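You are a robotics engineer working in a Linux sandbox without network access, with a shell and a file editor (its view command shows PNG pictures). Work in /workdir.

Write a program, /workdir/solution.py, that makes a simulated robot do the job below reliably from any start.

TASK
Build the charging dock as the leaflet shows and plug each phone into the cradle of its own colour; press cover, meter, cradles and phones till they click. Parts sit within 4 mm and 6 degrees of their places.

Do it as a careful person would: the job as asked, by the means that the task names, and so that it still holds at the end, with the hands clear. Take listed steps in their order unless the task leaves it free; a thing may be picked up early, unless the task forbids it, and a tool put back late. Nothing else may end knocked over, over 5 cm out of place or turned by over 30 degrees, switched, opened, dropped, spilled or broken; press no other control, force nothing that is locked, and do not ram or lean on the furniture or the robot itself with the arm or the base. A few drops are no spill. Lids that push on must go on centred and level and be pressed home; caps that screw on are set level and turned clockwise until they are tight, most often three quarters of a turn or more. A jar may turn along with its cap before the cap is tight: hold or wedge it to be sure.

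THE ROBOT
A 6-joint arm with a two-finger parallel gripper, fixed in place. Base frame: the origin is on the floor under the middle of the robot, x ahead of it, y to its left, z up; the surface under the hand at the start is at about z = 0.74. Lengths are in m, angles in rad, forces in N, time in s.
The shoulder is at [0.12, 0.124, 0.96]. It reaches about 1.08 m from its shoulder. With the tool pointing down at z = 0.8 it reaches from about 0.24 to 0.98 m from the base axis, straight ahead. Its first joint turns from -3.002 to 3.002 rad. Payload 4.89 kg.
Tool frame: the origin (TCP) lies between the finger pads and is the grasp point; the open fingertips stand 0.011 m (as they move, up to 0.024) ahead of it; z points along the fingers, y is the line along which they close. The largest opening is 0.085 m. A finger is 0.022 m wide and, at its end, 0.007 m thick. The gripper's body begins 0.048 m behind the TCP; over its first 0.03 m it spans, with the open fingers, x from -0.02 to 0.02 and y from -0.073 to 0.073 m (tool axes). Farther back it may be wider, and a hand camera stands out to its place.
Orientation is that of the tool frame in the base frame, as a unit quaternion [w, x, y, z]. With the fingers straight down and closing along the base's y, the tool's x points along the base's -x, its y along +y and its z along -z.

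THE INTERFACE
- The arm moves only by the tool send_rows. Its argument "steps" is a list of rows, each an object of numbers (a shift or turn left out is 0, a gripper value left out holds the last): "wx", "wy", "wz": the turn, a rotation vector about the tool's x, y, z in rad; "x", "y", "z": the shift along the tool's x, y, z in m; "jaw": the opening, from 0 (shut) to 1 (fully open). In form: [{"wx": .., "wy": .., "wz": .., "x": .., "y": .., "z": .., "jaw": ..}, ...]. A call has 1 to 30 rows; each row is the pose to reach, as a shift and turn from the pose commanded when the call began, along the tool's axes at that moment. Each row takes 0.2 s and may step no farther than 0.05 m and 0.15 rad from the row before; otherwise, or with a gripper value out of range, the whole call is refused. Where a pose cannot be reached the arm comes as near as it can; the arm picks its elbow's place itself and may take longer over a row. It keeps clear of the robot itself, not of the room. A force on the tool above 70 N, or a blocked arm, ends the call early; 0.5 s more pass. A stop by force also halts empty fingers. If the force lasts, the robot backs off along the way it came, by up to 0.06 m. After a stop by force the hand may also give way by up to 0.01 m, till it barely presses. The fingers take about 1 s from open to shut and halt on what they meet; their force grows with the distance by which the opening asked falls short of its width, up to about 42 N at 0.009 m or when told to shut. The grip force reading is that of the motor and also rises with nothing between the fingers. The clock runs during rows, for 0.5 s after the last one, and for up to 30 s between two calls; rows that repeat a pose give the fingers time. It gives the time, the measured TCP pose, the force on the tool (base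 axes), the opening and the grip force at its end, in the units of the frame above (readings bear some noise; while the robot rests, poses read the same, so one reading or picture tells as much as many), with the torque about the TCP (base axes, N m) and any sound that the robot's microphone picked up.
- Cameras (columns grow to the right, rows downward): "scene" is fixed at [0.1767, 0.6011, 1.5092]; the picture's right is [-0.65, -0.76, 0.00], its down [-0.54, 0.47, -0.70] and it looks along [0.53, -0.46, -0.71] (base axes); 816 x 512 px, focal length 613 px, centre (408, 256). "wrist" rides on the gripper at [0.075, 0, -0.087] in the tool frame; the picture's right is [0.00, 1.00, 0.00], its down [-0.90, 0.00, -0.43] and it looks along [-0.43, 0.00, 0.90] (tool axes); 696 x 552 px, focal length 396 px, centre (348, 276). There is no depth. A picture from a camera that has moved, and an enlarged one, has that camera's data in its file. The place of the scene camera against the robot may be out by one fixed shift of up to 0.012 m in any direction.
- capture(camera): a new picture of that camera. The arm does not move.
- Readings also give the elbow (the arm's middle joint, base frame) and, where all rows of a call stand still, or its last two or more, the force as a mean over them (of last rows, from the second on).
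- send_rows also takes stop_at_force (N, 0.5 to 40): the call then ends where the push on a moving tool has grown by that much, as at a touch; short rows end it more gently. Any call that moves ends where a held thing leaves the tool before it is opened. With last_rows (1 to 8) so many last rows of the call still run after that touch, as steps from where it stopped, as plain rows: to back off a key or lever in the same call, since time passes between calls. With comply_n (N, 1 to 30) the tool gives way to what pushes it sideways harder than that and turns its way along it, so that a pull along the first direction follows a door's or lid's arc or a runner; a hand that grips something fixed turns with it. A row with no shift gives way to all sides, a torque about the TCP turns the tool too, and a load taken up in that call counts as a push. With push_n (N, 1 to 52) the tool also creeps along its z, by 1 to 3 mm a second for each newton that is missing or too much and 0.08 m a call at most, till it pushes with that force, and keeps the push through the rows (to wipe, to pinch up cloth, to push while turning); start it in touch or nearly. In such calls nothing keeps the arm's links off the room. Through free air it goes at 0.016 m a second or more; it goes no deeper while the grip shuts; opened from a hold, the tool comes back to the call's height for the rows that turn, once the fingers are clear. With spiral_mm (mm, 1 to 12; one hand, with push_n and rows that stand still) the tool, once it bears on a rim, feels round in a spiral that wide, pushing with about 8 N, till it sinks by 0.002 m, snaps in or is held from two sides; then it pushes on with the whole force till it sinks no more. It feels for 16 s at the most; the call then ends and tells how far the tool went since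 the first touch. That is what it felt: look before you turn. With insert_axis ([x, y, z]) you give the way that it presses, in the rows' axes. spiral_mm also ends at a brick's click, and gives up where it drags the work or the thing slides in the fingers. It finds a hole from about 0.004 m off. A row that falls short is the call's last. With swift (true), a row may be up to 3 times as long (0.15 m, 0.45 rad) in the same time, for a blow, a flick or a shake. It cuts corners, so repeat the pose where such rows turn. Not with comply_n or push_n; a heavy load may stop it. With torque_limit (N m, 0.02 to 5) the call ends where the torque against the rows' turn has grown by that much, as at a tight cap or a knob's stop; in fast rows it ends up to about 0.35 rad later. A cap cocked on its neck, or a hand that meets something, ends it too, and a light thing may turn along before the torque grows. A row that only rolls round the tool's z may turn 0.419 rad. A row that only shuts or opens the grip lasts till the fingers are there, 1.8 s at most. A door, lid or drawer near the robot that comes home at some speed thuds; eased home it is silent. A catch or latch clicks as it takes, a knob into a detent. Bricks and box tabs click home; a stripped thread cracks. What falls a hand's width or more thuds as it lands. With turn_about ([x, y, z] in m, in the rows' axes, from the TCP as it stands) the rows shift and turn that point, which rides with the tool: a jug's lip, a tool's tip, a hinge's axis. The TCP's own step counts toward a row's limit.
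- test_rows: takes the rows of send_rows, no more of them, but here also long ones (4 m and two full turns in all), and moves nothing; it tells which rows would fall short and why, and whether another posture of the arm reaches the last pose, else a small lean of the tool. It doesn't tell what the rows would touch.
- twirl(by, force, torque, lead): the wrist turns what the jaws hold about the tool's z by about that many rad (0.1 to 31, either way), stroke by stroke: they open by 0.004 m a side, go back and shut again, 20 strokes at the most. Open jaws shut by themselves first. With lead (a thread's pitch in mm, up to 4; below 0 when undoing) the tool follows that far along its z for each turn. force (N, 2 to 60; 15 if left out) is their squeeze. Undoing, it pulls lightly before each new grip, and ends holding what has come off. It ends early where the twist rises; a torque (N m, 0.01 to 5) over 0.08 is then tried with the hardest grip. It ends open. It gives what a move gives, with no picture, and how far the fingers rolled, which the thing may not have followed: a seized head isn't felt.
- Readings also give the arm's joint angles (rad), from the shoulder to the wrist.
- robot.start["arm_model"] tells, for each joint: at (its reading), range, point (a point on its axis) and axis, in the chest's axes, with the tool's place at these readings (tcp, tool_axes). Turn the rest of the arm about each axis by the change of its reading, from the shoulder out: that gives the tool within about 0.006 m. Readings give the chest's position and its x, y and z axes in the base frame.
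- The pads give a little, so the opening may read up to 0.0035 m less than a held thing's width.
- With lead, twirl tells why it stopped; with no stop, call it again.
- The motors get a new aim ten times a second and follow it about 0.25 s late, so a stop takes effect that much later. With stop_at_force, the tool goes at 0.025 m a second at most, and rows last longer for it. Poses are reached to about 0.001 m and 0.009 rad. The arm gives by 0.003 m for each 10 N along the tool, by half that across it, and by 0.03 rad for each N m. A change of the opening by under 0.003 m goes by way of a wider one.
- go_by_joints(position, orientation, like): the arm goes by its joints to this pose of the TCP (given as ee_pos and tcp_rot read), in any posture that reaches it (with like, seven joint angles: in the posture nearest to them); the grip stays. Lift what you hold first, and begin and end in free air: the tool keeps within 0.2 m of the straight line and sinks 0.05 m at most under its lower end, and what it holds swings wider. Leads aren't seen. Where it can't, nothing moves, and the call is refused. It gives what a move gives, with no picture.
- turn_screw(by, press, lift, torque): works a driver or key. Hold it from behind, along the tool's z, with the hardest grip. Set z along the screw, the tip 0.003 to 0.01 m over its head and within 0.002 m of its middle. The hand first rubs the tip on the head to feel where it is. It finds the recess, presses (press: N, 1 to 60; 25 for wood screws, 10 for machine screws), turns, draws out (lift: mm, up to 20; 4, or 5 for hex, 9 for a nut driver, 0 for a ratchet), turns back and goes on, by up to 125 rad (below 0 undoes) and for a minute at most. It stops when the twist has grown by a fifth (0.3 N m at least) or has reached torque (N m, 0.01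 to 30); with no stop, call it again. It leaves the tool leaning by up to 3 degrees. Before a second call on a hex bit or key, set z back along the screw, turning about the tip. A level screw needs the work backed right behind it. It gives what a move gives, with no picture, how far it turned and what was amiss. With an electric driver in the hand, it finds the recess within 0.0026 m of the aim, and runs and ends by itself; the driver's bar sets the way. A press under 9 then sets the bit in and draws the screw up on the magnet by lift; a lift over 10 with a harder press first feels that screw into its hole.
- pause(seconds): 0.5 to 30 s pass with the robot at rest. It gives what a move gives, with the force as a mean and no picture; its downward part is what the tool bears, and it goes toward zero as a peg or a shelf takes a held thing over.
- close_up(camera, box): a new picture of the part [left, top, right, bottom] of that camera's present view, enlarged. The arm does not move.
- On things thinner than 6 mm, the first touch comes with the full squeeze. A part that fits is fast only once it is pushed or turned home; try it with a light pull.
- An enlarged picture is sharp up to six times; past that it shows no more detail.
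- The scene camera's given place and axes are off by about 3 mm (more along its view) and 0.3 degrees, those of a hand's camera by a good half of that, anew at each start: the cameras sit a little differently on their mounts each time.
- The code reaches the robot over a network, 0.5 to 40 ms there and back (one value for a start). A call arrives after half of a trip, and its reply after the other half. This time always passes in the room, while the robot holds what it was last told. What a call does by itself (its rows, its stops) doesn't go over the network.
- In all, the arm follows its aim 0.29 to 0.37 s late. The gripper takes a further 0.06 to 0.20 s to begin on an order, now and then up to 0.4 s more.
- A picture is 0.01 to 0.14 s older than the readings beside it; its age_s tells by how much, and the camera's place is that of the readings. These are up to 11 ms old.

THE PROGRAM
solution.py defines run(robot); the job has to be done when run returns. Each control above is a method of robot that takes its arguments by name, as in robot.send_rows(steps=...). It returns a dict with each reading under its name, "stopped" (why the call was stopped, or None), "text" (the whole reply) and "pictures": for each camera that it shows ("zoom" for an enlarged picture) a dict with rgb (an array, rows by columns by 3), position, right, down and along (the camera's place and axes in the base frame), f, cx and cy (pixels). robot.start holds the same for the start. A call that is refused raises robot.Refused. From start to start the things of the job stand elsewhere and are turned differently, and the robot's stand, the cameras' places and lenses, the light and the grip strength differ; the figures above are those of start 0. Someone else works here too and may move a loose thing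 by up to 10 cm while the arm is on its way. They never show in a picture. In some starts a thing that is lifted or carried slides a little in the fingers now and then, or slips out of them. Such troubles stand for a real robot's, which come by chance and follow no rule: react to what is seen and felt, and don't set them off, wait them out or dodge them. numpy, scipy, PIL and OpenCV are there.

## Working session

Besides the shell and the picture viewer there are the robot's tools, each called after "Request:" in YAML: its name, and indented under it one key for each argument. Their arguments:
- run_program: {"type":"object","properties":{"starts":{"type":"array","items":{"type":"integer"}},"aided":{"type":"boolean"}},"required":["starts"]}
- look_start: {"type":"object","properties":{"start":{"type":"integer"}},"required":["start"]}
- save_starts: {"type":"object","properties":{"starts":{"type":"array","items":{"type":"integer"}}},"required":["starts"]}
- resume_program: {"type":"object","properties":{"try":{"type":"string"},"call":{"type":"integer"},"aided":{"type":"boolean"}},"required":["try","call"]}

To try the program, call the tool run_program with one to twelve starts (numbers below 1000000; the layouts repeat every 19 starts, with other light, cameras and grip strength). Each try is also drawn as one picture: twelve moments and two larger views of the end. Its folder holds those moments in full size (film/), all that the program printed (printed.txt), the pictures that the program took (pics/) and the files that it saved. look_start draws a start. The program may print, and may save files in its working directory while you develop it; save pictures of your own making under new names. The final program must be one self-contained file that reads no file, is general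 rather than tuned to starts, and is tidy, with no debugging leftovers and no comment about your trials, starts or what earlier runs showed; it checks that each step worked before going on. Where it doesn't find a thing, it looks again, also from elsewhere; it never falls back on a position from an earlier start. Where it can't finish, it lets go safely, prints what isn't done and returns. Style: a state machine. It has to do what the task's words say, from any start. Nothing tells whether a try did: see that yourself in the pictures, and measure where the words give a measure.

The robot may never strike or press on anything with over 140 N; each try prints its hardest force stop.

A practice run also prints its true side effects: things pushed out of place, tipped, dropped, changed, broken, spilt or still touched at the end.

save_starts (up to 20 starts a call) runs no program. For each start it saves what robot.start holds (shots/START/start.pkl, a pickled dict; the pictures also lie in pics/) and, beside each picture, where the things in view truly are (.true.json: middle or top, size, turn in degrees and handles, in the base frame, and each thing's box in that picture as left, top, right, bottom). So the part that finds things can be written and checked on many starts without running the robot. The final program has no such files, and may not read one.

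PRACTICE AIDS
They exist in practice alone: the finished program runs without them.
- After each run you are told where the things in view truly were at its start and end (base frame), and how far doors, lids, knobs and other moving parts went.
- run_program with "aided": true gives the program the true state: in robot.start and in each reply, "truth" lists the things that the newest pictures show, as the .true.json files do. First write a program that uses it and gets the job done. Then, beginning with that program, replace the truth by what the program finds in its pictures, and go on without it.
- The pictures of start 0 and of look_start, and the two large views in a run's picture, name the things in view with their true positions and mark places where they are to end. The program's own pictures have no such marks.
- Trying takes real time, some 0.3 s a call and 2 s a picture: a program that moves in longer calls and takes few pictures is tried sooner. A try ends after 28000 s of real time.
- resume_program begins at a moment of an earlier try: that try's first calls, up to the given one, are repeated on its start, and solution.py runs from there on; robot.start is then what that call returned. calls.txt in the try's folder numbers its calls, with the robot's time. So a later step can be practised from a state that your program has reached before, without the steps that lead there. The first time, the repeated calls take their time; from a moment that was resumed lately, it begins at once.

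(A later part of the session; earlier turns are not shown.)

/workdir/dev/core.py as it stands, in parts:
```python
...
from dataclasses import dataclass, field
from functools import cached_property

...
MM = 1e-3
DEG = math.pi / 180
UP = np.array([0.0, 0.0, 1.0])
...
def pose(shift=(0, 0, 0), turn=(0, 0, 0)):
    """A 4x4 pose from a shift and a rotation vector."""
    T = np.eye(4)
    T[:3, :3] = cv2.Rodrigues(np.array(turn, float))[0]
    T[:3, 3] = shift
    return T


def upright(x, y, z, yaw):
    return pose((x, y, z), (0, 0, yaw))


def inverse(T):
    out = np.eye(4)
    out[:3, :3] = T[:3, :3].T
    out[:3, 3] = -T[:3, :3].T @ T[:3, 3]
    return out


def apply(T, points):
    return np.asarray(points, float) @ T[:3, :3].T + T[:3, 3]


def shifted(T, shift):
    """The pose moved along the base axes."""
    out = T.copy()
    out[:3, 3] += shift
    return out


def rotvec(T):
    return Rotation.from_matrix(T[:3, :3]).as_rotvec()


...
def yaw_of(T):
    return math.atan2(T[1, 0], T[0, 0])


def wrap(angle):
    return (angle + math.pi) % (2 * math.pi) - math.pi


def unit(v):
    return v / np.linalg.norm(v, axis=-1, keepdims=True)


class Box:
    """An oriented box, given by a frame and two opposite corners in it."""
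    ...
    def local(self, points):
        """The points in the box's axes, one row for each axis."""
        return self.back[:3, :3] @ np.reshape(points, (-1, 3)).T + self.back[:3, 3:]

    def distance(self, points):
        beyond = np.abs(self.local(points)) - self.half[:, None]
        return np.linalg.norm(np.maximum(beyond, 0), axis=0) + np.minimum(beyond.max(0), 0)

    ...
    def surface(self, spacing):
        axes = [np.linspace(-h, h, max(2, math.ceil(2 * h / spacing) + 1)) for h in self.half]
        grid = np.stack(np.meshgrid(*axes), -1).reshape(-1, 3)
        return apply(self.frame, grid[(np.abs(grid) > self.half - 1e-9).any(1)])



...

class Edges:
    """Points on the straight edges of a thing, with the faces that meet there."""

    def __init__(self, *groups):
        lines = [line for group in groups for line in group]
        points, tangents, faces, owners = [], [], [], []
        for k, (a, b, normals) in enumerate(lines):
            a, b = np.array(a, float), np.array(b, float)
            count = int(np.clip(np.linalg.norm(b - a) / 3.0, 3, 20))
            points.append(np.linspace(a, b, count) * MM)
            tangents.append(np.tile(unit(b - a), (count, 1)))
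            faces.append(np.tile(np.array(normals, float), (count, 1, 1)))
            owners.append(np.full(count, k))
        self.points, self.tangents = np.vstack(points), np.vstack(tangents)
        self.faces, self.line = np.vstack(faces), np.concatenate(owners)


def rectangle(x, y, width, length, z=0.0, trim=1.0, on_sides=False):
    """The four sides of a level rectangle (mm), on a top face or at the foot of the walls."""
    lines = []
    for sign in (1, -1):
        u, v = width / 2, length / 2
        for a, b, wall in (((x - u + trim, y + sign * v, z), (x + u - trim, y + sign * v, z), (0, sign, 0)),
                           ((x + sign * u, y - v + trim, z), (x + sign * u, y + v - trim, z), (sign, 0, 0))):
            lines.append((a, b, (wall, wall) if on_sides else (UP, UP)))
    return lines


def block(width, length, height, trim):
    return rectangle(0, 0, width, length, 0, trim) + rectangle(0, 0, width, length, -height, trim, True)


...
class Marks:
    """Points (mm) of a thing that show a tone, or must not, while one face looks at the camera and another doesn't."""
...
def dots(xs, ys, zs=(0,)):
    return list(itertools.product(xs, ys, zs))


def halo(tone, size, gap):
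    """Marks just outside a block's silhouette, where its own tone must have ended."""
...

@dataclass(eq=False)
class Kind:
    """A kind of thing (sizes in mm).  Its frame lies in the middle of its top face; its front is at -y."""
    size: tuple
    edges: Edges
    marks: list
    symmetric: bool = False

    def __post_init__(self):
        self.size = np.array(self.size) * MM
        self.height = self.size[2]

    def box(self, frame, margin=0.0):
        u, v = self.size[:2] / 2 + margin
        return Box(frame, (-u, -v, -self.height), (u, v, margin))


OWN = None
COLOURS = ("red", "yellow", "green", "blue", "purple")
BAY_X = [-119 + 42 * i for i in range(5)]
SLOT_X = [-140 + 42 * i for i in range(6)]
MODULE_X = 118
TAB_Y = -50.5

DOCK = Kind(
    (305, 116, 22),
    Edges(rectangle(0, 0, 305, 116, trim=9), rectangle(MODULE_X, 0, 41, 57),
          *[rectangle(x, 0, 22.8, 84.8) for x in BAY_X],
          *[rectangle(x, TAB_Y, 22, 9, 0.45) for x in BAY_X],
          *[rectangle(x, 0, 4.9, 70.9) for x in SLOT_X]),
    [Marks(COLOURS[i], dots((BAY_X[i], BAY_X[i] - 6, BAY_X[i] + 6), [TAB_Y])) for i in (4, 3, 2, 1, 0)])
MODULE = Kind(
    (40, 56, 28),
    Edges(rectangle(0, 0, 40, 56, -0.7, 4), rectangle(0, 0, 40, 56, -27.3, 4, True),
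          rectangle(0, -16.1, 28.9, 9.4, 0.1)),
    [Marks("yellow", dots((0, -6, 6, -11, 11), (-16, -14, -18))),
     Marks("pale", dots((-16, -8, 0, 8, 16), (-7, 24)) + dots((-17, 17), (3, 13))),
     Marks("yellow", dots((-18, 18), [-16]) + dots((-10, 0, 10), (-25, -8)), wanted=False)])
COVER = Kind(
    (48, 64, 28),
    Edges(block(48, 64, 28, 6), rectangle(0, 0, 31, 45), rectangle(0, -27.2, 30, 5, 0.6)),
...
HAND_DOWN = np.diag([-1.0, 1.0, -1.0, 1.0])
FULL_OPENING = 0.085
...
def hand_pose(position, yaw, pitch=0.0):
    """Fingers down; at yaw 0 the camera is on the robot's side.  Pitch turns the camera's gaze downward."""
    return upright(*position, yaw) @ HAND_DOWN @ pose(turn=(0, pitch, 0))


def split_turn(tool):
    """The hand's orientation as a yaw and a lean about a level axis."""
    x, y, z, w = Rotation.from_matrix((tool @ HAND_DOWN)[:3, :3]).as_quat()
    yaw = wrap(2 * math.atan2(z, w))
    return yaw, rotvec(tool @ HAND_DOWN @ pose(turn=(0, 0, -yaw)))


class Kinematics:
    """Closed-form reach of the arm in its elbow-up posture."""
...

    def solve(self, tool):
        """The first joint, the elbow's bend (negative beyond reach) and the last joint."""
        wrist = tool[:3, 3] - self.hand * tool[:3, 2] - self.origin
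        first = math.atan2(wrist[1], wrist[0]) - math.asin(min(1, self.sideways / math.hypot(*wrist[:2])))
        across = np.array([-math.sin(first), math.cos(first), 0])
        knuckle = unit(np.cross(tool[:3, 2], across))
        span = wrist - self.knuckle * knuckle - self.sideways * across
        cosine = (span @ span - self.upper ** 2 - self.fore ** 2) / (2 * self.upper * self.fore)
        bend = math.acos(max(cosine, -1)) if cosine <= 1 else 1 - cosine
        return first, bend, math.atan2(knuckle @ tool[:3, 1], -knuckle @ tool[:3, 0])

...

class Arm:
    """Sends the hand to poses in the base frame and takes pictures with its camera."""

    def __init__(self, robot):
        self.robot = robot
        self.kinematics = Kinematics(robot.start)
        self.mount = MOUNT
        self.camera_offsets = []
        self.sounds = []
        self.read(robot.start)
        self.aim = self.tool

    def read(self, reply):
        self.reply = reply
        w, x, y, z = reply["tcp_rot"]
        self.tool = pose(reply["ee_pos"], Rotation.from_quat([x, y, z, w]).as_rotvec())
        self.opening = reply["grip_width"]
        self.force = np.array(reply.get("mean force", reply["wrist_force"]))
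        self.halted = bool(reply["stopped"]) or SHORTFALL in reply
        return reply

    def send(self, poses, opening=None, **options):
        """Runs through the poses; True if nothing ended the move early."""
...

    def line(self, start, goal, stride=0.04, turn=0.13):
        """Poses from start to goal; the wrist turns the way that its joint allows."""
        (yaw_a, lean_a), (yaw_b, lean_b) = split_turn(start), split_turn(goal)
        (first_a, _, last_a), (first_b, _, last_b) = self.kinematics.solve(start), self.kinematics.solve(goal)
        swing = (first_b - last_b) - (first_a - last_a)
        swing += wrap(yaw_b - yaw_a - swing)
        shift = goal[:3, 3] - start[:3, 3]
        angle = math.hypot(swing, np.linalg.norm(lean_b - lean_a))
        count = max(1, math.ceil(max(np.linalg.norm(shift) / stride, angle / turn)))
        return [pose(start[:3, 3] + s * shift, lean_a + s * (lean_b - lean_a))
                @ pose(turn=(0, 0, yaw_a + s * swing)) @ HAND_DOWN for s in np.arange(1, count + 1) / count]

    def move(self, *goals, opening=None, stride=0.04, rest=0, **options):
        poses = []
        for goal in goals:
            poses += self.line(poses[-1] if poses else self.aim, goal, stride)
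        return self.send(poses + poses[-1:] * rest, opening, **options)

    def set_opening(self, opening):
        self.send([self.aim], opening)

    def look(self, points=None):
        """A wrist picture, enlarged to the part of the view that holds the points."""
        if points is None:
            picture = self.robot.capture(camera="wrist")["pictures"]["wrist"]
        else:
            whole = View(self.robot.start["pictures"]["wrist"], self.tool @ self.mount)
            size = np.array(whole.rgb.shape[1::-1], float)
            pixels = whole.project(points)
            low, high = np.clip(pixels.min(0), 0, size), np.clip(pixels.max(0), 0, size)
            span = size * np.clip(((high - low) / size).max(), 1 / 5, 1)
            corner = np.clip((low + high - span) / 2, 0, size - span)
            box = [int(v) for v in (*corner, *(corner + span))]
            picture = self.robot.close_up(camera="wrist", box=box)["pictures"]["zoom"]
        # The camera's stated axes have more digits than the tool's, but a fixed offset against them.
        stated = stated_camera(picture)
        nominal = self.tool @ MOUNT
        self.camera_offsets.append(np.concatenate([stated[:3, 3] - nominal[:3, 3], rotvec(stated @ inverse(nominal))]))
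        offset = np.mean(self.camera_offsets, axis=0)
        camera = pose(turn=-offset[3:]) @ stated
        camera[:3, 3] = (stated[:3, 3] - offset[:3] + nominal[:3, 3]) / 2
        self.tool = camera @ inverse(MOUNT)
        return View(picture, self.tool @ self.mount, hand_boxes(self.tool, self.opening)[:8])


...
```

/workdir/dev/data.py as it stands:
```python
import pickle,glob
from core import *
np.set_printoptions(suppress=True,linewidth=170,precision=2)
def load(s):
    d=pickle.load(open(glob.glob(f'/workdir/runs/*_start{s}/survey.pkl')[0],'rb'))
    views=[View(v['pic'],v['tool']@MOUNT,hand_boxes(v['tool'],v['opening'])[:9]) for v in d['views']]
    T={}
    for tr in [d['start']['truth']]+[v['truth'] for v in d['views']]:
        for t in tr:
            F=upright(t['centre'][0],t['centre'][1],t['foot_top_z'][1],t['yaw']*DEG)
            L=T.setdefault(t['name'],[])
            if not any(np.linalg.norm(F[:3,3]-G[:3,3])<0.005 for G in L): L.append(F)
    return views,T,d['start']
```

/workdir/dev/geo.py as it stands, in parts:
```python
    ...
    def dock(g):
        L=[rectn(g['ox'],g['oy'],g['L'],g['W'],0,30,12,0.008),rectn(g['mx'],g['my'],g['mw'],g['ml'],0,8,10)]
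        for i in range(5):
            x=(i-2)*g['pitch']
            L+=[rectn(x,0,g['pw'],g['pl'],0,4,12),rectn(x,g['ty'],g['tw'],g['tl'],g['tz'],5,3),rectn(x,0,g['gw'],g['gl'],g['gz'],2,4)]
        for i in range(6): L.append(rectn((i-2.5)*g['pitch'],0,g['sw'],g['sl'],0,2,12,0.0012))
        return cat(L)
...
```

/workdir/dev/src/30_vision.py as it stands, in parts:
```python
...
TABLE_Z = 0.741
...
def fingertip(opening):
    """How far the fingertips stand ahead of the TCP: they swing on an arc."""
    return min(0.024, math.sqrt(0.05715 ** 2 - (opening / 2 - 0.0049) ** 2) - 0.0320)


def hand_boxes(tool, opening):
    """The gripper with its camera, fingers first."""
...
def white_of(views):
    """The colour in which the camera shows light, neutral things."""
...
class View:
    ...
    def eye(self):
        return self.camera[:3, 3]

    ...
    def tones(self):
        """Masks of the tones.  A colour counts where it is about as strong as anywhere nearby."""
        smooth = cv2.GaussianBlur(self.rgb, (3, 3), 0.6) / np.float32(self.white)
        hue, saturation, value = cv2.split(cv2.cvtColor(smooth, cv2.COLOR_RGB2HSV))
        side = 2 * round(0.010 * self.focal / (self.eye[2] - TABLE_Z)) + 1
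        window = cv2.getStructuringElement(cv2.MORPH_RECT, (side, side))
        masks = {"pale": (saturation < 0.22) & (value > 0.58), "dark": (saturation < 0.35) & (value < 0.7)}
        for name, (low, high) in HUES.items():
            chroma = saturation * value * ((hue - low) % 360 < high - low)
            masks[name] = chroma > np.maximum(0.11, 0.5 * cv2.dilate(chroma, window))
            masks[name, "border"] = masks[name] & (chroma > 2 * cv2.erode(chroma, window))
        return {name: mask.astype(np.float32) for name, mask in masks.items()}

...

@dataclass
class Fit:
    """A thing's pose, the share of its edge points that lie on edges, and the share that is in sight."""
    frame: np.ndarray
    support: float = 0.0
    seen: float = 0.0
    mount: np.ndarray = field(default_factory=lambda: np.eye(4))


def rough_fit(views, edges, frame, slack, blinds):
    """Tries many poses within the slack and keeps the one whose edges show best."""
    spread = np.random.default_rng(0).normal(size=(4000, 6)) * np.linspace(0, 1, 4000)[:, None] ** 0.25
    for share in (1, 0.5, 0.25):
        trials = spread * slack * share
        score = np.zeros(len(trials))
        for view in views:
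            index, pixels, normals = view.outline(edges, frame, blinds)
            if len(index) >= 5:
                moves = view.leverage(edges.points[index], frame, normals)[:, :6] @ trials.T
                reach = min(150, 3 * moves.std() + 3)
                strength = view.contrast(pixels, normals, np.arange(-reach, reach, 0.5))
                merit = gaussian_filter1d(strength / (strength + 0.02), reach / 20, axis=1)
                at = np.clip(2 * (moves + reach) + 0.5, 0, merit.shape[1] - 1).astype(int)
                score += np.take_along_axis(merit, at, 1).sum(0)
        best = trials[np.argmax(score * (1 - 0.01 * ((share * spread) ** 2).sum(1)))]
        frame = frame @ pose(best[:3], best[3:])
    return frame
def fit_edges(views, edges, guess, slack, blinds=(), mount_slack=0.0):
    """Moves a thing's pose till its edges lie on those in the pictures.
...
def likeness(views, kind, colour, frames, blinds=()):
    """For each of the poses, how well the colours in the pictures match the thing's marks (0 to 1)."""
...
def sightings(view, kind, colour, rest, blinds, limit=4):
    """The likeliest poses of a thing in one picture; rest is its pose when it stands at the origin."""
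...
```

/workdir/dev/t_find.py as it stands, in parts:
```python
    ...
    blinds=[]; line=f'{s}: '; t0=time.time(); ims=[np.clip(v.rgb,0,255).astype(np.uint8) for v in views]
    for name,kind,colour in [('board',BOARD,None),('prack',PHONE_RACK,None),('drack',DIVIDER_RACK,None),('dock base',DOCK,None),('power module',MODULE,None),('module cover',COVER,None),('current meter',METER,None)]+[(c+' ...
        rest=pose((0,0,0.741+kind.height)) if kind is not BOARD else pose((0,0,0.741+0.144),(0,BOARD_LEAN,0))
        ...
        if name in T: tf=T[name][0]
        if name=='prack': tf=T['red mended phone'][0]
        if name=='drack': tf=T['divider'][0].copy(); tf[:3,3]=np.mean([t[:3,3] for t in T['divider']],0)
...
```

```bash
cd /workdir/dev && python - <<'EOF'
p='/workdir/dev/src/20_shapes.py'
s=open(p).read()
a=s.index("class Edges:"); b=s.index("def rectangle")
s=s[:a]+'''@dataclass
class Edges:
    """Points on the straight edges of a thing, with the two faces that meet at each and the number of its line."""
    points: np.ndarray
    tangents: np.ndarray
    faces: np.ndarray
    line: np.ndarray

    @classmethod
    def of(cls, *groups):
        """From groups of lines, each given as its two ends (mm) and the normals of its faces."""
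        rows = []
        for k, (a, b, faces) in enumerate(itertools.chain(*groups)):
            span = np.subtract(b, a)
            count = int(np.clip(np.linalg.norm(span) / 3, 3, 20))
            rows += [(point * MM, unit(span), faces, k) for point in np.linspace(a, b, count)]
        return cls(*map(np.array, zip(*rows)))

    def joined(self, other, frame):
        """These edges together with those of a thing that stands at frame."""
        turn = frame[:3, :3].T
        moved = (apply(frame, other.points), other.tangents @ turn, other.faces @ turn, other.line + self.line[-1] + 1)
        return Edges(*map(np.concatenate, zip((self.points, self.tangents, self.faces, self.line), moved)))


'''+s[b:]
a=s.index("@dataclass(eq=False)\nclass Kind")
s=s[:a]+'''@dataclass(eq=False)
class Kind:
    """A kind of thing.  Its frame lies in the middle of its top face; its front is at -y."""
    size: np.ndarray
    edges: Edges
    marks: list
    symmetric: bool = False
    grip_depth: float = 0.0
    sink: float = 0.0
    clicks: bool = False

    @property
    def height(self):
        return self.size[2]

    def box(self, frame, margin=0.0):
        u, v = self.size[:2] / 2 + margin
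        return Box(frame, (-u, -v, -self.height), (u, v, margin))


def mm(*lengths):
    return np.array(lengths) * MM


OWN = None
COLOURS = ("purple", "blue", "green", "yellow", "red")
BAY_X = [49 - 42 * i for i in range(5)]
SLOT_X = [70 - 42 * i for i in range(6)]
MODULE_X = 118
TAB_Y = -50.5

DOCK = Kind(
    mm(305, 116, 22),
    Edges.of(rectangle(0, 0, 305, 116, trim=9), rectangle(MODULE_X, 0, 41, 57),
             *[rectangle(x, 0, 22.8, 84.8) for x in BAY_X],
             *[rectangle(x, TAB_Y, 22, 9, 0.45) for x in BAY_X],
             *[rectangle(x, 0, 4.9, 70.9) for x in SLOT_X]),
    [Marks(colour, dots((x, x - 6, x + 6), [TAB_Y])) for colour, x in zip(COLOURS, BAY_X)])
MODULE = Kind(
    mm(40, 56, 28),
    Edges.of(rectangle(0, 0, 40, 56, -0.7, 4), rectangle(0, 0, 40, 56, -27.3, 4, True),
             rectangle(0, -16.1, 28.9, 9.4, 0.1)),
    [Marks("yellow", dots((0, -6, 6, -11, 11), (-16, -14, -18))),
     Marks("pale", dots((-16, -8, 0, 8, 16), (-7, 24)) + dots((-17, 17), (3, 13))),
     Marks("yellow", dots((-18, 18), [-16]) + dots((-10, 0, 10), (-25, -8)), wanted=False)],
    grip_depth=13 * MM, sink=10 * MM)
COVER = Kind(
    mm(48, 64, 28),
    Edges.of(block(48, 64, 28, 6), rectangle(0, 0, 31, 45), rectangle(0, -27.2, 30, 5, 0.6)),
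    [Marks("orange", dots((0, -6, 6, -12, 12), [-27.2])),
     Marks("pale", dots((-20, 20), (-18, -6, 6, 18)) + dots((-12, 0, 12), [27])),
     Marks("orange", dots((-20, 20), [-25]) + dots((-10, 0, 10), (-36, -18)), wanted=False)],
    grip_depth=18 * MM, sink=18 * MM, clicks=True)
METER = Kind(
    mm(30, 44, 16),
    Edges.of(rectangle(0, 0, 29.8, 43.4, -0.7, 4), rectangle(0, 0, 29.8, 43.4, -15.3, 4, True),
             rectangle(0, 6.15, 23.7, 22, 0.3), rectangle(0, 10.85, 19.6, 4.3, 0.3), rectangle(0, 1.7, 19.6, 4.4, 0.3)),
    [Marks("red", dots((0, -1.5, 1.5), [-12.7]) + dots([0], (-11.2, -14.2))),
     Marks("red", dots((-8, 8), (-17, -9)) + dots([0], (-21, -5)), wanted=False),
     Marks("pale", dots((-8, 0, 8), (-2, 6.3, 14.5)))],
    grip_depth=6.5 * MM, sink=7.5 * MM, clicks=True)
CRADLE = Kind(
    mm(22, 84, 28),
    Edges.of(block(22, 84, 28, 3), rectangle(0, 0, 10, 73.6)),
    [Marks(OWN, dots((8, -8), (0, -19, 19, -38, 38))), halo(OWN, (22, 84, 28), 5)],
    symmetric=True, grip_depth=15 * MM, sink=6 * MM, clicks=True)
DIVIDER = Kind(
    mm(4, 70, 80),
    Edges.of(plate(4, 70, 80, 9)),
    [Marks("pale", dots([0], (0, -12, 12, -24, 24), [-1]))],
    symmetric=True, grip_depth=26 * MM, sink=14 * MM)
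PHONE = Kind(
    mm(8.4, 72, 148),
    Edges.of(plate(7, 72, 148, 11)),
    [Marks(OWN, dots([0], (0, -12, 12, -24, 24), [-1])),
     Marks(OWN, dots([4], (-20, 0, 20), (-45, -60)), face=(1, 0, 0)),
     Marks(OWN, dots([-4], (-20, 0, 20), (-20, -40)), face=(-1, 0, 0), wanted=False)],
    grip_depth=30 * MM, sink=20 * MM, clicks=True)


def rack(length, width, height):
    rim = dots(np.linspace(-0.46, 0.46, 9) * length, (4 - width / 2, width / 2 - 4))
    ends = dots((5 - length / 2, length / 2 - 5), np.linspace(-0.3, 0.3, 4) * width)
    marks = [Marks("olive", rim + ends), halo("olive", (length, width, height), 5)]
    return Kind(mm(length, width, height), Edges.of(block(length, width, height, 10)), marks, symmetric=True)


DIVIDER_RACK = rack(188.5, 88.4, 22)
DIVIDER_SLOTS = [pose(mm(32 * (i - 2.5), 0, 63)) for i in range(6)]
PHONE_RACK = rack(210, 94, 35)
PHONE_SLOTS = [pose(mm(40 * (i - 2), 0, 119)) for i in range(5)]


class LeaningBoard(Kind):
    """The leaflet's board.  Its frame lies over its foot, as high as its top; it leans toward +x."""
    LEAN = 30 * DEG

    @classmethod
    def spot(cls, right, up):
        """A point of the sheet (mm), counted from the middle of its lower edge."""
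        return up * math.sin(cls.LEAN), -right, (up - 333) * math.cos(cls.LEAN)

    def box(self, frame, margin=0.0):
        sheet = frame @ pose((0, 0, -self.height), (0, self.LEAN, 0))
        return Box(sheet, (-margin, -0.212 - margin, 0), (0.015, 0.212 + margin, 0.335))


def leaflet():
    spot, faces = LeaningBoard.spot, (UP, UP)
    rows = [(-201, 201, 7), (-201, 201, 95), (-201, 201, 183), (79, 190, 25), (79, 190, 71)]
    columns = [(-201.5, 8, 182), (-67.2, 8, 182), (67.2, 8, 182), (201.5, 8, 182), (74, 30, 66), (195, 30, 66)]
    edges = Edges.of([(spot(a, up), spot(b, up), faces) for a, b, up in rows],
                     [(spot(right, a), spot(right, b), faces) for right, a, b in columns])
    bars = [Marks(colour, [spot(88 + 17.5 * i, up) for up in (48, 39, 57)]) for i, colour in enumerate(COLOURS[:0:-1])]
    paper = Marks("pale", [spot(right, up) for right in (-190, -75, -60, 60, 190) for up in (16, 81)])
    return LeaningBoard(mm(167, 420, 288), edges, [*bars, paper])


BOARD = leaflet()
'''
open(p,'w').write(s)

p='/workdir/dev/src/30_vision.py'
s=open(p).read()
s=s.replace('''        masks = {"pale": (saturation < 0.22) & (value > 0.58), "dark": (saturation < 0.35) & (value < 0.7)}''','''        masks = {"pale": (saturation < 0.22) & (value > 0.55)}''')
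open(p,'w').write(s)

p='/workdir/dev/src/40_arm.py'
s=open(p).read()
s=s.replace('''    """The hand's orientation as a yaw and a lean about a level axis."""''','''    """The hand's orientation as a yaw and, in the axes turned by it, a lean about a level axis."""''')
s=s.replace("return yaw, rotvec(tool @ HAND_DOWN @ pose(turn=(0, 0, -yaw)))","return yaw, rotvec(pose(turn=(0, 0, -yaw)) @ tool @ HAND_DOWN)")
s=s.replace('''        return [pose(start[:3, 3] + s * shift, lean_a + s * (lean_b - lean_a))
                @ pose(turn=(0, 0, yaw_a + s * swing)) @ HAND_DOWN for s in np.arange(1, count + 1) / count]''','''        return [upright(*start[:3, 3] + s * shift, yaw_a + s * swing) @ pose(turn=lean_a + s * (lean_b - lean_a))
                @ HAND_DOWN for s in np.arange(1, count + 1) / count]''')
a=s.index("    def solve(self, tool)"); b=s.index("class Arm:")
s=s[:a]+'''    def wrist_joints(self, tool):
        """The first joint's angle and the places of the three wrist joints, from the hand inward."""
        wrist = tool[:3, 3] - self.hand * tool[:3, 2]
        x, y, _ = wrist - self.origin
        first = math.atan2(y, x) - math.asin(min(1, self.sideways / math.hypot(x, y)))
        across = np.array([-math.sin(first), math.cos(first), 0])
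        middle = wrist - self.knuckle * unit(np.cross(tool[:3, 2], across))
        return first, wrist, middle, middle - self.sideways * across

    def solve(self, tool):
        """The first joint, the elbow's bend (zero beyond reach) and the last joint."""
        first, wrist, middle, inner = self.wrist_joints(tool)
        cosine = (math.dist(inner, self.origin) ** 2 - self.upper ** 2 - self.fore ** 2) / (2 * self.upper * self.fore)
        x, y, _ = (wrist - middle) @ tool[:3, :3]
        return first, math.acos(np.clip(cosine, -1, 1)), math.atan2(y, -x)

    def reaches(self, tool, bend=0.2):
        _, elbow, last = self.solve(tool)
        return bend < elbow < 2.7 and abs(last) < self.WRIST_LIMIT

    def links(self, tool):
        """Points along the middle of the wrist and the forearm."""
        _, wrist, middle, inner = self.wrist_joints(tool)
        toward = unit(inner - self.origin)
        span = math.dist(inner, self.origin)
        along = (span ** 2 + self.upper ** 2 - self.fore ** 2) / (2 * span)
        rise = math.sqrt(max(0, self.upper ** 2 - along ** 2))
        elbow = self.origin + along * toward + rise * unit(UP - toward[2] * toward)
        return np.vstack([np.linspace(a, b, 10) for a, b in itertools.pairwise((wrist, middle, inner, elbow))])

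    def line(self, start, goal, stride, turn=0.13):
        """Poses from start to goal; the wrist turns the way that its joint allows."""
        (yaw_a, lean_a), (yaw_b, lean_b) = split_turn(start), split_turn(goal)
        (first_a, _, last_a), (first_b, _, last_b) = self.solve(start), self.solve(goal)
        swing = (first_b - last_b) - (first_a - last_a)
        swing += wrap(yaw_b - yaw_a - swing)
        shift = goal[:3, 3] - start[:3, 3]
        angle = math.hypot(swing, np.linalg.norm(lean_b - lean_a))
        count = max(1, math.ceil(max(np.linalg.norm(shift) / stride, angle / turn)))
        return [upright(*start[:3, 3] + s * shift, yaw_a + s * swing) @ pose(turn=lean_a + s * (lean_b - lean_a))
                @ HAND_DOWN for s in np.arange(1, count + 1) / count]


'''+s[b:]
a=s.index("    def line(self, start, goal, stride=0.04"); b=s.index("    def set_opening")
s=s[:a]+'''    def move(self, *goals, opening=None, stride=0.04, rest=0, **options):
        """Straight lines through the goals, halting at each; rest adds rows at the last one."""
        poses = []
        for goal in goals:
            poses += poses[-1:] + self.kinematics.line(poses[-1] if poses else self.aim, goal, stride)
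        return self.send(poses + poses[-1:] * rest, opening, **options)

'''+s[b:]
s=s.replace('''        self.sounds = []
''','''        self.white = None
        self.clicks = 0
''')
s=s.replace('''        return reply

''','''        heard = str(reply.get("heard", ""))
        self.clicks += heard.count("snap") - heard.count("pop")

''',1)
s=s.replace('''        self.reply = reply
''','')
s=s.replace("hand_boxes(self.tool, self.opening)[:8])","hand_boxes(self.tool, self.opening)[:9], self.white)")
open(p,'w').write(s)
EOF
cat > src/50_bench.py <<'EOF'


# ---------------------------------------------------------------- the bench

HOVER = 52 * MM
TABLE_SLACK = (0.004, 0.004, 0.002, 0.005, 0.005, 0.07)
RACK_SLACK = (0.003, 0.001, 0.001, 0.008, 0.03, 0.015)


@dataclass(eq=False)
class Thing:
    """A thing on the bench.  Its pose is kept in the frame of what holds it, if anything does."""
    name: str
    kind: Kind
    colour: str = None
    base: "Thing" = None
    seat: np.ndarray = None
    holder: "Thing" = None
    local: np.ndarray = None

    @property
    def known(self):
        return self.local is not None

    @property
    def frame(self):
        return self.holder.frame @ self.local if self.holder else self.local

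    def put(self, frame, holder=None):
        self.holder, self.local = holder, inverse(holder.frame) @ frame if holder else frame


@dataclass
class Grip:
    """A way to hold a part: its pose in the tool's frame and its width between the fingers."""
    hold: np.ndarray
    width: float

    @property
    def opening(self):
        return min(FULL_OPENING, self.width + 0.013)

    def tool_for(self, frame):
        return frame @ inverse(self.hold)


def grips(kind):
    """The ways to hold a part from above, each with its cost."""
    for quarter in range(4):
        length, width = kind.size[quarter % 2], kind.size[1 - quarter % 2]
        if width > FULL_OPENING - 0.010:
            continue
        tip, room = fingertip(width), max(0, length / 2 - 0.015)
        awkward = 3 if width < 0.01 else 0.2 * (width > length > 0.01)
        for pitch, shift in itertools.product(np.arange(-5, 5) * 0.13, {0, room, -room}):
            tool = hand_pose((0, 0, 0), quarter * math.pi / 2, pitch)
            contact = apply(tool, (-shift, 0, tip - kind.grip_depth / 2)) - apply(tool, (-shift, 0, 0)) * 2
            lowest = tip * math.cos(pitch) + 0.011 * abs(math.sin(pitch))
            tool[:3, 3] = -contact[0], -contact[1], lowest - kind.grip_depth
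            yield awkward + max(-2 * pitch, 4 * pitch) + 30 * abs(shift), Grip(inverse(tool), width)


@lru_cache
def hand_points(opening_mm):
    boxes = hand_boxes(np.eye(4), opening_mm * MM)
    return np.vstack([box.surface(0.004 if k % 4 < 2 and k < 8 else 0.011) for k, box in enumerate(boxes)])


class Bench:
    """What is known of the things on the bench, and the ways around them."""

    def __init__(self, kinematics):
        self.kinematics = kinematics
        self.table = TABLE_Z
        self.board, self.dock = Thing("leaflet", BOARD), Thing("dock", DOCK)
        self.phone_rack, self.divider_rack = Thing("phone rack", PHONE_RACK), Thing("divider rack", DIVIDER_RACK)
        module = Thing("power module", MODULE, None, self.dock, mm(MODULE_X, 0, 18))
        cover = Thing("cover", COVER, None, module, mm(MODULE_X, 0, 28))
        meter = Thing("meter", METER, None, cover, mm(MODULE_X, 0, 36.5))
        cradles = [Thing(f"{colour} cradle", CRADLE, colour, self.dock, mm(x, 0, 22))
                   for colour, x in zip(COLOURS, BAY_X)]
        self.dividers = [Thing(f"divider {k + 1}", DIVIDER, None, self.dock, mm(x, 0, 66))
                         for k, x in enumerate(SLOT_X)]
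        self.phones = [Thing(f"{cradle.colour} phone", PHONE, cradle.colour, cradle, cradle.seat + mm(0, 0, 128))
                       for cradle in cradles]
        self.parts = [module, cover, meter, *cradles, *self.dividers, *self.phones]
        self.things = [self.board, self.phone_rack, self.divider_rack, self.dock, *self.parts]

    def contents(self, holder):
        return [part for part in self.parts if part.holder is holder]

    def boxes(self, *without):
        return [thing.kind.box(thing.frame) for thing in self.things if thing.known and thing not in without]

    def place_of(self, part):
        """Where a part belongs, in line with what it goes onto."""
        place = pose(part.seat)
        if part.base.holder is self.dock:
            place = upright(*part.base.local[:2, 3], part.seat[2], math.atan(math.tan(yaw_of(part.base.local))))
        return self.dock.frame @ place

    # finding things

    def measure(self, thing, views, guess, slack, blinds=()):
        """Fits a thing, with all that it holds, to the pictures; gives the fit and its merit (0 to 1)."""
        inside = self.contents(thing)
        blinds = [*blinds, *self.boxes(thing, *inside), *(part.kind.box(guess @ part.local) for part in inside)]
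        edges = thing.kind.edges
        if thing is self.dock:
            for part in inside:
                edges = edges.joined(part.kind.edges, part.local)
        fit = fit_edges(views, edges, guess, slack, blinds)
        return fit, fit.support * likeness(views, thing.kind, thing.colour, fit.frame[None], blinds)[0]

    def search(self, thing, views):
        """Looks for a thing that stands on the table; True if the pictures show it."""
        kind, others = thing.kind, self.boxes(thing, *self.contents(thing))
        rest = pose((0, 0, self.table + kind.height))
        guesses = [guess for view in views for guess in sightings(view, kind, thing.colour, rest, others)
                   if all(box.distance(guess[:3, 3] - UP * kind.height / 2) > 0 for box in others)]
        if not guesses:
            return False
        order = np.argsort(-likeness(views, kind, thing.colour, np.array(guesses), others))
        tries = [self.measure(thing, views, guesses[k], TABLE_SLACK) for k in order[:6]]
        fit, merit = max(tries, key=lambda outcome: outcome[1])
        if merit > kind.least_merit:
            thing.put(fit.frame)
        return merit > kind.least_merit

    def find_rack(self, rack, plates, slots, views):
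        """Finds a rack, and for each plate that is missing the slot in which it stands."""
        if not self.search(rack, views):
            return
        for plate in plates:
            taken = [other.local[0, 3] for other in self.contents(rack)]
            free = [rack.frame @ slot @ upright(0, 0, 0, yaw) for slot in slots for yaw in (0, math.pi)
                    if all(abs(slot[0, 3] - x) > 0.015 for x in taken)]
            if not plate.known and free:
                merits = likeness(views, plate.kind, plate.colour, np.array(free))
                if merits.max() > 0.6:
                    plate.put(free[merits.argmax()], rack)

    # keeping clear

    def clearance(self, tools, points, boxes, enough):
        """The least gap between the boxes or the table and the arm, whose hand and load are given as points."""
        least = enough
        for tool in tools:
            hand, links = apply(tool, points), self.kinematics.links(tool)
            least = min(least, hand[:, 2].min() - self.table)
            for box in boxes:
                least = min(least, box.distance(links).min() - 0.052)
                if box.distance(tool[:3, 3]) < 0.22 + least:
                    least = min(least, box.distance(hand).min())
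            if least < 0:
                break
        return least

    def drawn_in(self, tool, height):
        """The pose raised to a height, and brought as much nearer as the arm needs there."""
        tool = shifted(tool, UP * (height - tool[2, 3]))
        inward = unit((self.kinematics.origin - tool[:3, 3]) * (1, 1, 0))
        for _ in range(25):
            if self.kinematics.solve(tool)[1] > 0.25:
                break
            tool = shifted(tool, 0.01 * inward)
        return tool

    def route(self, start, goal, points, boxes):
        """The corners of the lowest way up, across and down that keeps clear of the boxes, or None."""
        ends = self.clearance([start, goal], points, boxes, 0.012)
        for margin in (0.012, 0.004):
            for height in max(start[2, 3], goal[2, 3]) + np.arange(0, 0.4, 0.02):
                corners = [start, self.drawn_in(start, height), self.drawn_in(goal, height), goal]
                up, across, down = (self.kinematics.line(a, b, 0.012, 0.08) for a, b in itertools.pairwise(corners))
                steep = min(ends, margin) - 0.002
                if (all(self.kinematics.reaches(tool, 0.1) for tool in up + across + down)
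                        and self.clearance(across, points, boxes, margin) >= margin
                        and self.clearance(up + down, points, boxes, steep) >= steep):
                    return [b for a, b in itertools.pairwise(corners) if not np.allclose(a, b, atol=1e-4)] or [goal]
        return None

    def with_load(self, part, grip):
        """The points of the hand with a part in it."""
        return np.vstack([hand_points(round(grip.width / MM)), part.kind.box(grip.hold).surface(0.008)])

    def choose_grip(self, part):
        """The handiest grip by which the part can be picked up, carried and set in, or None."""
        boxes, place, here = self.boxes(part), self.place_of(part), part.frame
        places = [place, place @ upright(0, 0, 0, math.pi)] if part.kind.symmetric else [place]
        options = []
        for (cost, grip), place in itertools.product(grips(part.kind), places):
            pick, put = grip.tool_for(here), grip.tool_for(place)
            tools = pick, shifted(pick, UP * HOVER), put, shifted(put, UP * (part.kind.sink + HOVER))
            if all(map(self.kinematics.reaches, tools)):
                turns = sum(self.kinematics.solve(tool)[2] ** 2 for tool in (pick, put))
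                options.append((cost + 0.05 * turns, grip, place, tools))
        options.sort(key=lambda option: option[0])
        for margin in (0.008, 0.004, 0.001):
            for _, grip, place, (pick, lifted, put, hover) in options:
                if (self.clearance([pick, lifted], hand_points(round(grip.opening / MM)), boxes, margin) >= margin
                        and self.clearance([shifted(put, UP * margin)], hand_points(round(grip.width / MM) + 6),
                                           boxes, 0.001) >= 0.001
                        and self.route(lifted, hover, self.with_load(part, grip), boxes)):
                    return grip, place
        return None
EOF
python - <<'EOF'
p='/workdir/dev/src/10_geometry.py'
s=open(p).read()
s=s.replace("import cached_property","import cached_property, lru_cache")
open(p,'w').write(s)
p='/workdir/dev/src/20_shapes.py'
s=open(p).read()
s=s.replace("    clicks: bool = False\n","    clicks: bool = False\n    least_merit: float = 0.6\n").replace("edges, [*bars, paper])","edges, [*bars, paper], least_merit=0.4)")
open(p,'w').write(s)
p='/workdir/dev/src/50_bench.py'
s=open(p).read()
s=s.replace('''            contact = apply(tool, (-shift, 0, tip - kind.grip_depth / 2)) - apply(tool, (-shift, 0, 0)) * 2
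''','''            contact = apply(tool, (0, 0, tip - kind.grip_depth / 2)) + shift * np.cross(tool[:3, 1], UP)
''')
open(p,'w').write(s)
EOF
cat src/*.py > core.py
cat > t_plan.py <<'EOF'
from data import *
from mont import mont
import sys,time
for s in map(int,sys.argv[1:]):
    views,T,st=load(s); w=white_of(views)
    for v in views: v.white=w
    K=Kinematics(st); b=Bench(K); t0=time.time()
    b.search(b.board,views); b.find_rack(b.phone_rack,b.phones,PHONE_SLOTS,views); b.find_rack(b.divider_rack,b.dividers,DIVIDER_SLOTS,views)
    for t in [b.dock]+b.parts[:8]: b.search(t,views)
    line=f'{s} ({time.time()-t0:.0f}s) missing {[t.name for t in b.things if not t.known]} board {b.board.frame[:2,3]} {yaw_of(b.board.frame)/DEG:.1f}' if b.board.known else f'{s} no board'
    for t in b.things:
        n={'dock':'dock base','cover':'module cover','meter':'current meter'}.get(t.name,t.name.replace('phone','mended phone'))
        if n in T and t.known:
            e=np.linalg.norm((t.frame-T[n][0])[:3,3])*1000; a=wrap(yaw_of(t.frame)-yaw_of(T[n][0])); a=math.asin(math.sin(a)) if t.kind.symmetric else a
            if e>6 or abs(a)>.05: line+=f' BAD {t.name} {e:.0f} {a/DEG:.0f}'
    pickle.dump(b,open(f'/tmp/bench{s}.pkl','wb'))
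    t0=time.time()
    for p in b.parts:
        if not p.known: continue
        r=b.choose_grip(p)
        if r is None: line+=f'\n    {p.name}: NO GRIP at {p.frame[:2,3]} yaw {yaw_of(p.frame)/DEG:.0f}'; p.put(b.place_of(p),b.dock); continue
        g,place=r; tool=g.tool_for(p.frame); yaw,lean=split_turn(tool)
        c=apply(inverse(g.hold),(0,0,fingertip(g.width)-p.kind.grip_depth/2))
        if abs(lean[1])>.01 or np.hypot(*c[:2])>.001 or g.width<.01: line+=f'\n    {p.name}: w {g.width*1000:.0f} yaw {yaw/DEG:.0f} pitch {lean[1]:.2f} shift {c[:2]*1000}'
        p.put(place,b.dock)
    print(line,f'\n    plan {time.time()-t0:.0f}s',flush=True)
EOF
export OMP_NUM_THREADS=1 OPENBLAS_NUM_THREADS=1; (timeout 560 python t_plan.py $(seq 19 28) > /tmp/o1 2>&1 & timeout 560 python t_plan.py $(seq 29 37) > /tmp/o2 2>&1; wait; cat /tmp/o1 /tmp/o2)
```

```text
19 (16s) missing ['purple phone', 'blue phone', 'yellow phone', 'red phone'] board [0.93 0.2 ] 0.9 
    plan 2s
20 (17s) missing ['blue phone'] board [0.87 0.18] 0.5 BAD red phone 2 -179
    purple cradle: w 22 yaw -11 pitch -0.26 shift [-0. -0.] 
    plan 2s
21 (14s) missing ['divider rack', 'divider 1', 'divider 2', 'divider 3', 'divider 4', 'divider 5', 'divider 6', 'blue phone', 'red phone'] board [0.78 0.31] 1.1
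    green cradle: w 22 yaw 22 pitch 0.00 shift [ 0. 27.] 
    plan 1s
22 (17s) missing ['phone rack', 'divider 6', 'purple phone', 'blue phone', 'green phone', 'yellow phone', 'red phone'] board [ 0.88 -0.43] 1.8
    divider 5: w 70 yaw 9 pitch -0.13 shift [0. 0.] 
    plan 1s
23 (13s) missing ['divider rack', 'divider 1', 'divider 2', 'divider 3', 'divider 4', 'divider 5', 'divider 6', 'blue phone', 'green phone', 'yellow phone', 'red phone'] board [0.98 0.25] 1.0
    power module: w 56 yaw 68 pitch -0.39 shift [-0.  0.]
    purple cradle: w 22 yaw 22 pitch -0.13 shift [0. 0.]
    yellow cradle: w 22 yaw 2 pitch -0.39 shift [ 0. 27.] 
    plan 1s
24 (20s) missing ['purple phone', 'green phone', 'red phone'] board [0.83 0.09] 0.8
    yellow cradle: w 22 yaw 14 pitch -0.00 shift [ -0. -27.] 
    plan 1s
25 (14s) missing ['blue phone', 'red phone'] board [0.94 0.2 ] -1.3
    purple cradle: w 22 yaw -15 pitch -0.39 shift [0. 0.] 
    plan 2s
26 (13s) missing ['divider rack', 'divider 1', 'divider 2', 'divider 3', 'divider 4', 'divider 5', 'divider 6', 'blue phone', 'red phone'] board [0.92 0.21] 1.4
    purple cradle: w 22 yaw -22 pitch -0.39 shift [0. 0.]
    blue cradle: w 22 yaw -20 pitch -0.26 shift [-0. -0.]
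    green cradle: w 22 yaw 6 pitch -0.39 shift [0. 0.] 
    plan 1s
27 (17s) missing ['phone rack', 'purple phone', 'blue phone', 'green phone', 'yellow phone', 'red phone'] board [0.93 0.2 ] 1.0
    green cradle: w 22 yaw -0 pitch 0.00 shift [ 0. 27.] 
    plan 1s
28 (17s) missing ['divider 4', 'divider 5', 'divider 6', 'yellow phone', 'red phone'] board [0.79 0.15] -0.6
    blue cradle: w 22 yaw 2 pitch -0.00 shift [ -0. -27.] 
    plan 2s
29 (19s) missing ['divider 6', 'purple phone'] board [0.78 0.25] 0.4 
    plan 2s
30 (16s) missing ['red phone'] board [0.88 0.16] 0.4 BAD green phone 3 -180
    purple cradle: w 22 yaw 7 pitch -0.13 shift [ 0. 27.] 
    plan 2s
31 (15s) missing ['divider rack', 'divider 1', 'divider 2', 'divider 3', 'divider 4', 'divider 5', 'divider 6', 'blue phone', 'yellow phone'] board [0.89 0.2 ] 0.9
    purple cradle: w 22 yaw 178 pitch -0.39 shift [ -0. -27.] 
    plan 1s
32 (16s) missing ['red phone'] board [0.88 0.15] -0.2 
    plan 2s
33 (14s) missing ['divider 2', 'divider 3', 'divider 4', 'divider 5', 'divider 6', 'purple phone', 'green phone', 'yellow phone', 'red phone'] board [0.88 0.28] -0.6 
    plan 1s
34 (18s) missing ['phone rack', 'divider 6', 'purple phone', 'blue phone', 'green phone', 'yellow phone', 'red phone'] board [0.83 0.1 ] 0.5
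    red cradle: w 22 yaw -95 pitch -0.26 shift [ -0. -27.] 
    plan 1s
35 (16s) missing ['blue phone', 'yellow phone'] board [0.94 0.15] -0.7 
    plan 2s
36 (18s) missing ['blue phone'] board [0.84 0.2 ] 0.8
    power module: w 56 yaw 1 pitch -0.13 shift [0. 0.]
    cover: w 48 yaw 6 pitch -0.26 shift [-0.  0.]
    meter: w 30 yaw -61 pitch -0.13 shift [-0. -7.] 
    plan 2s
37 (16s) missing ['divider 5', 'divider 6', 'blue phone', 'green phone'] board [0.79 0.19] -0.7 BAD red phone 1 180 
    plan 2s
```

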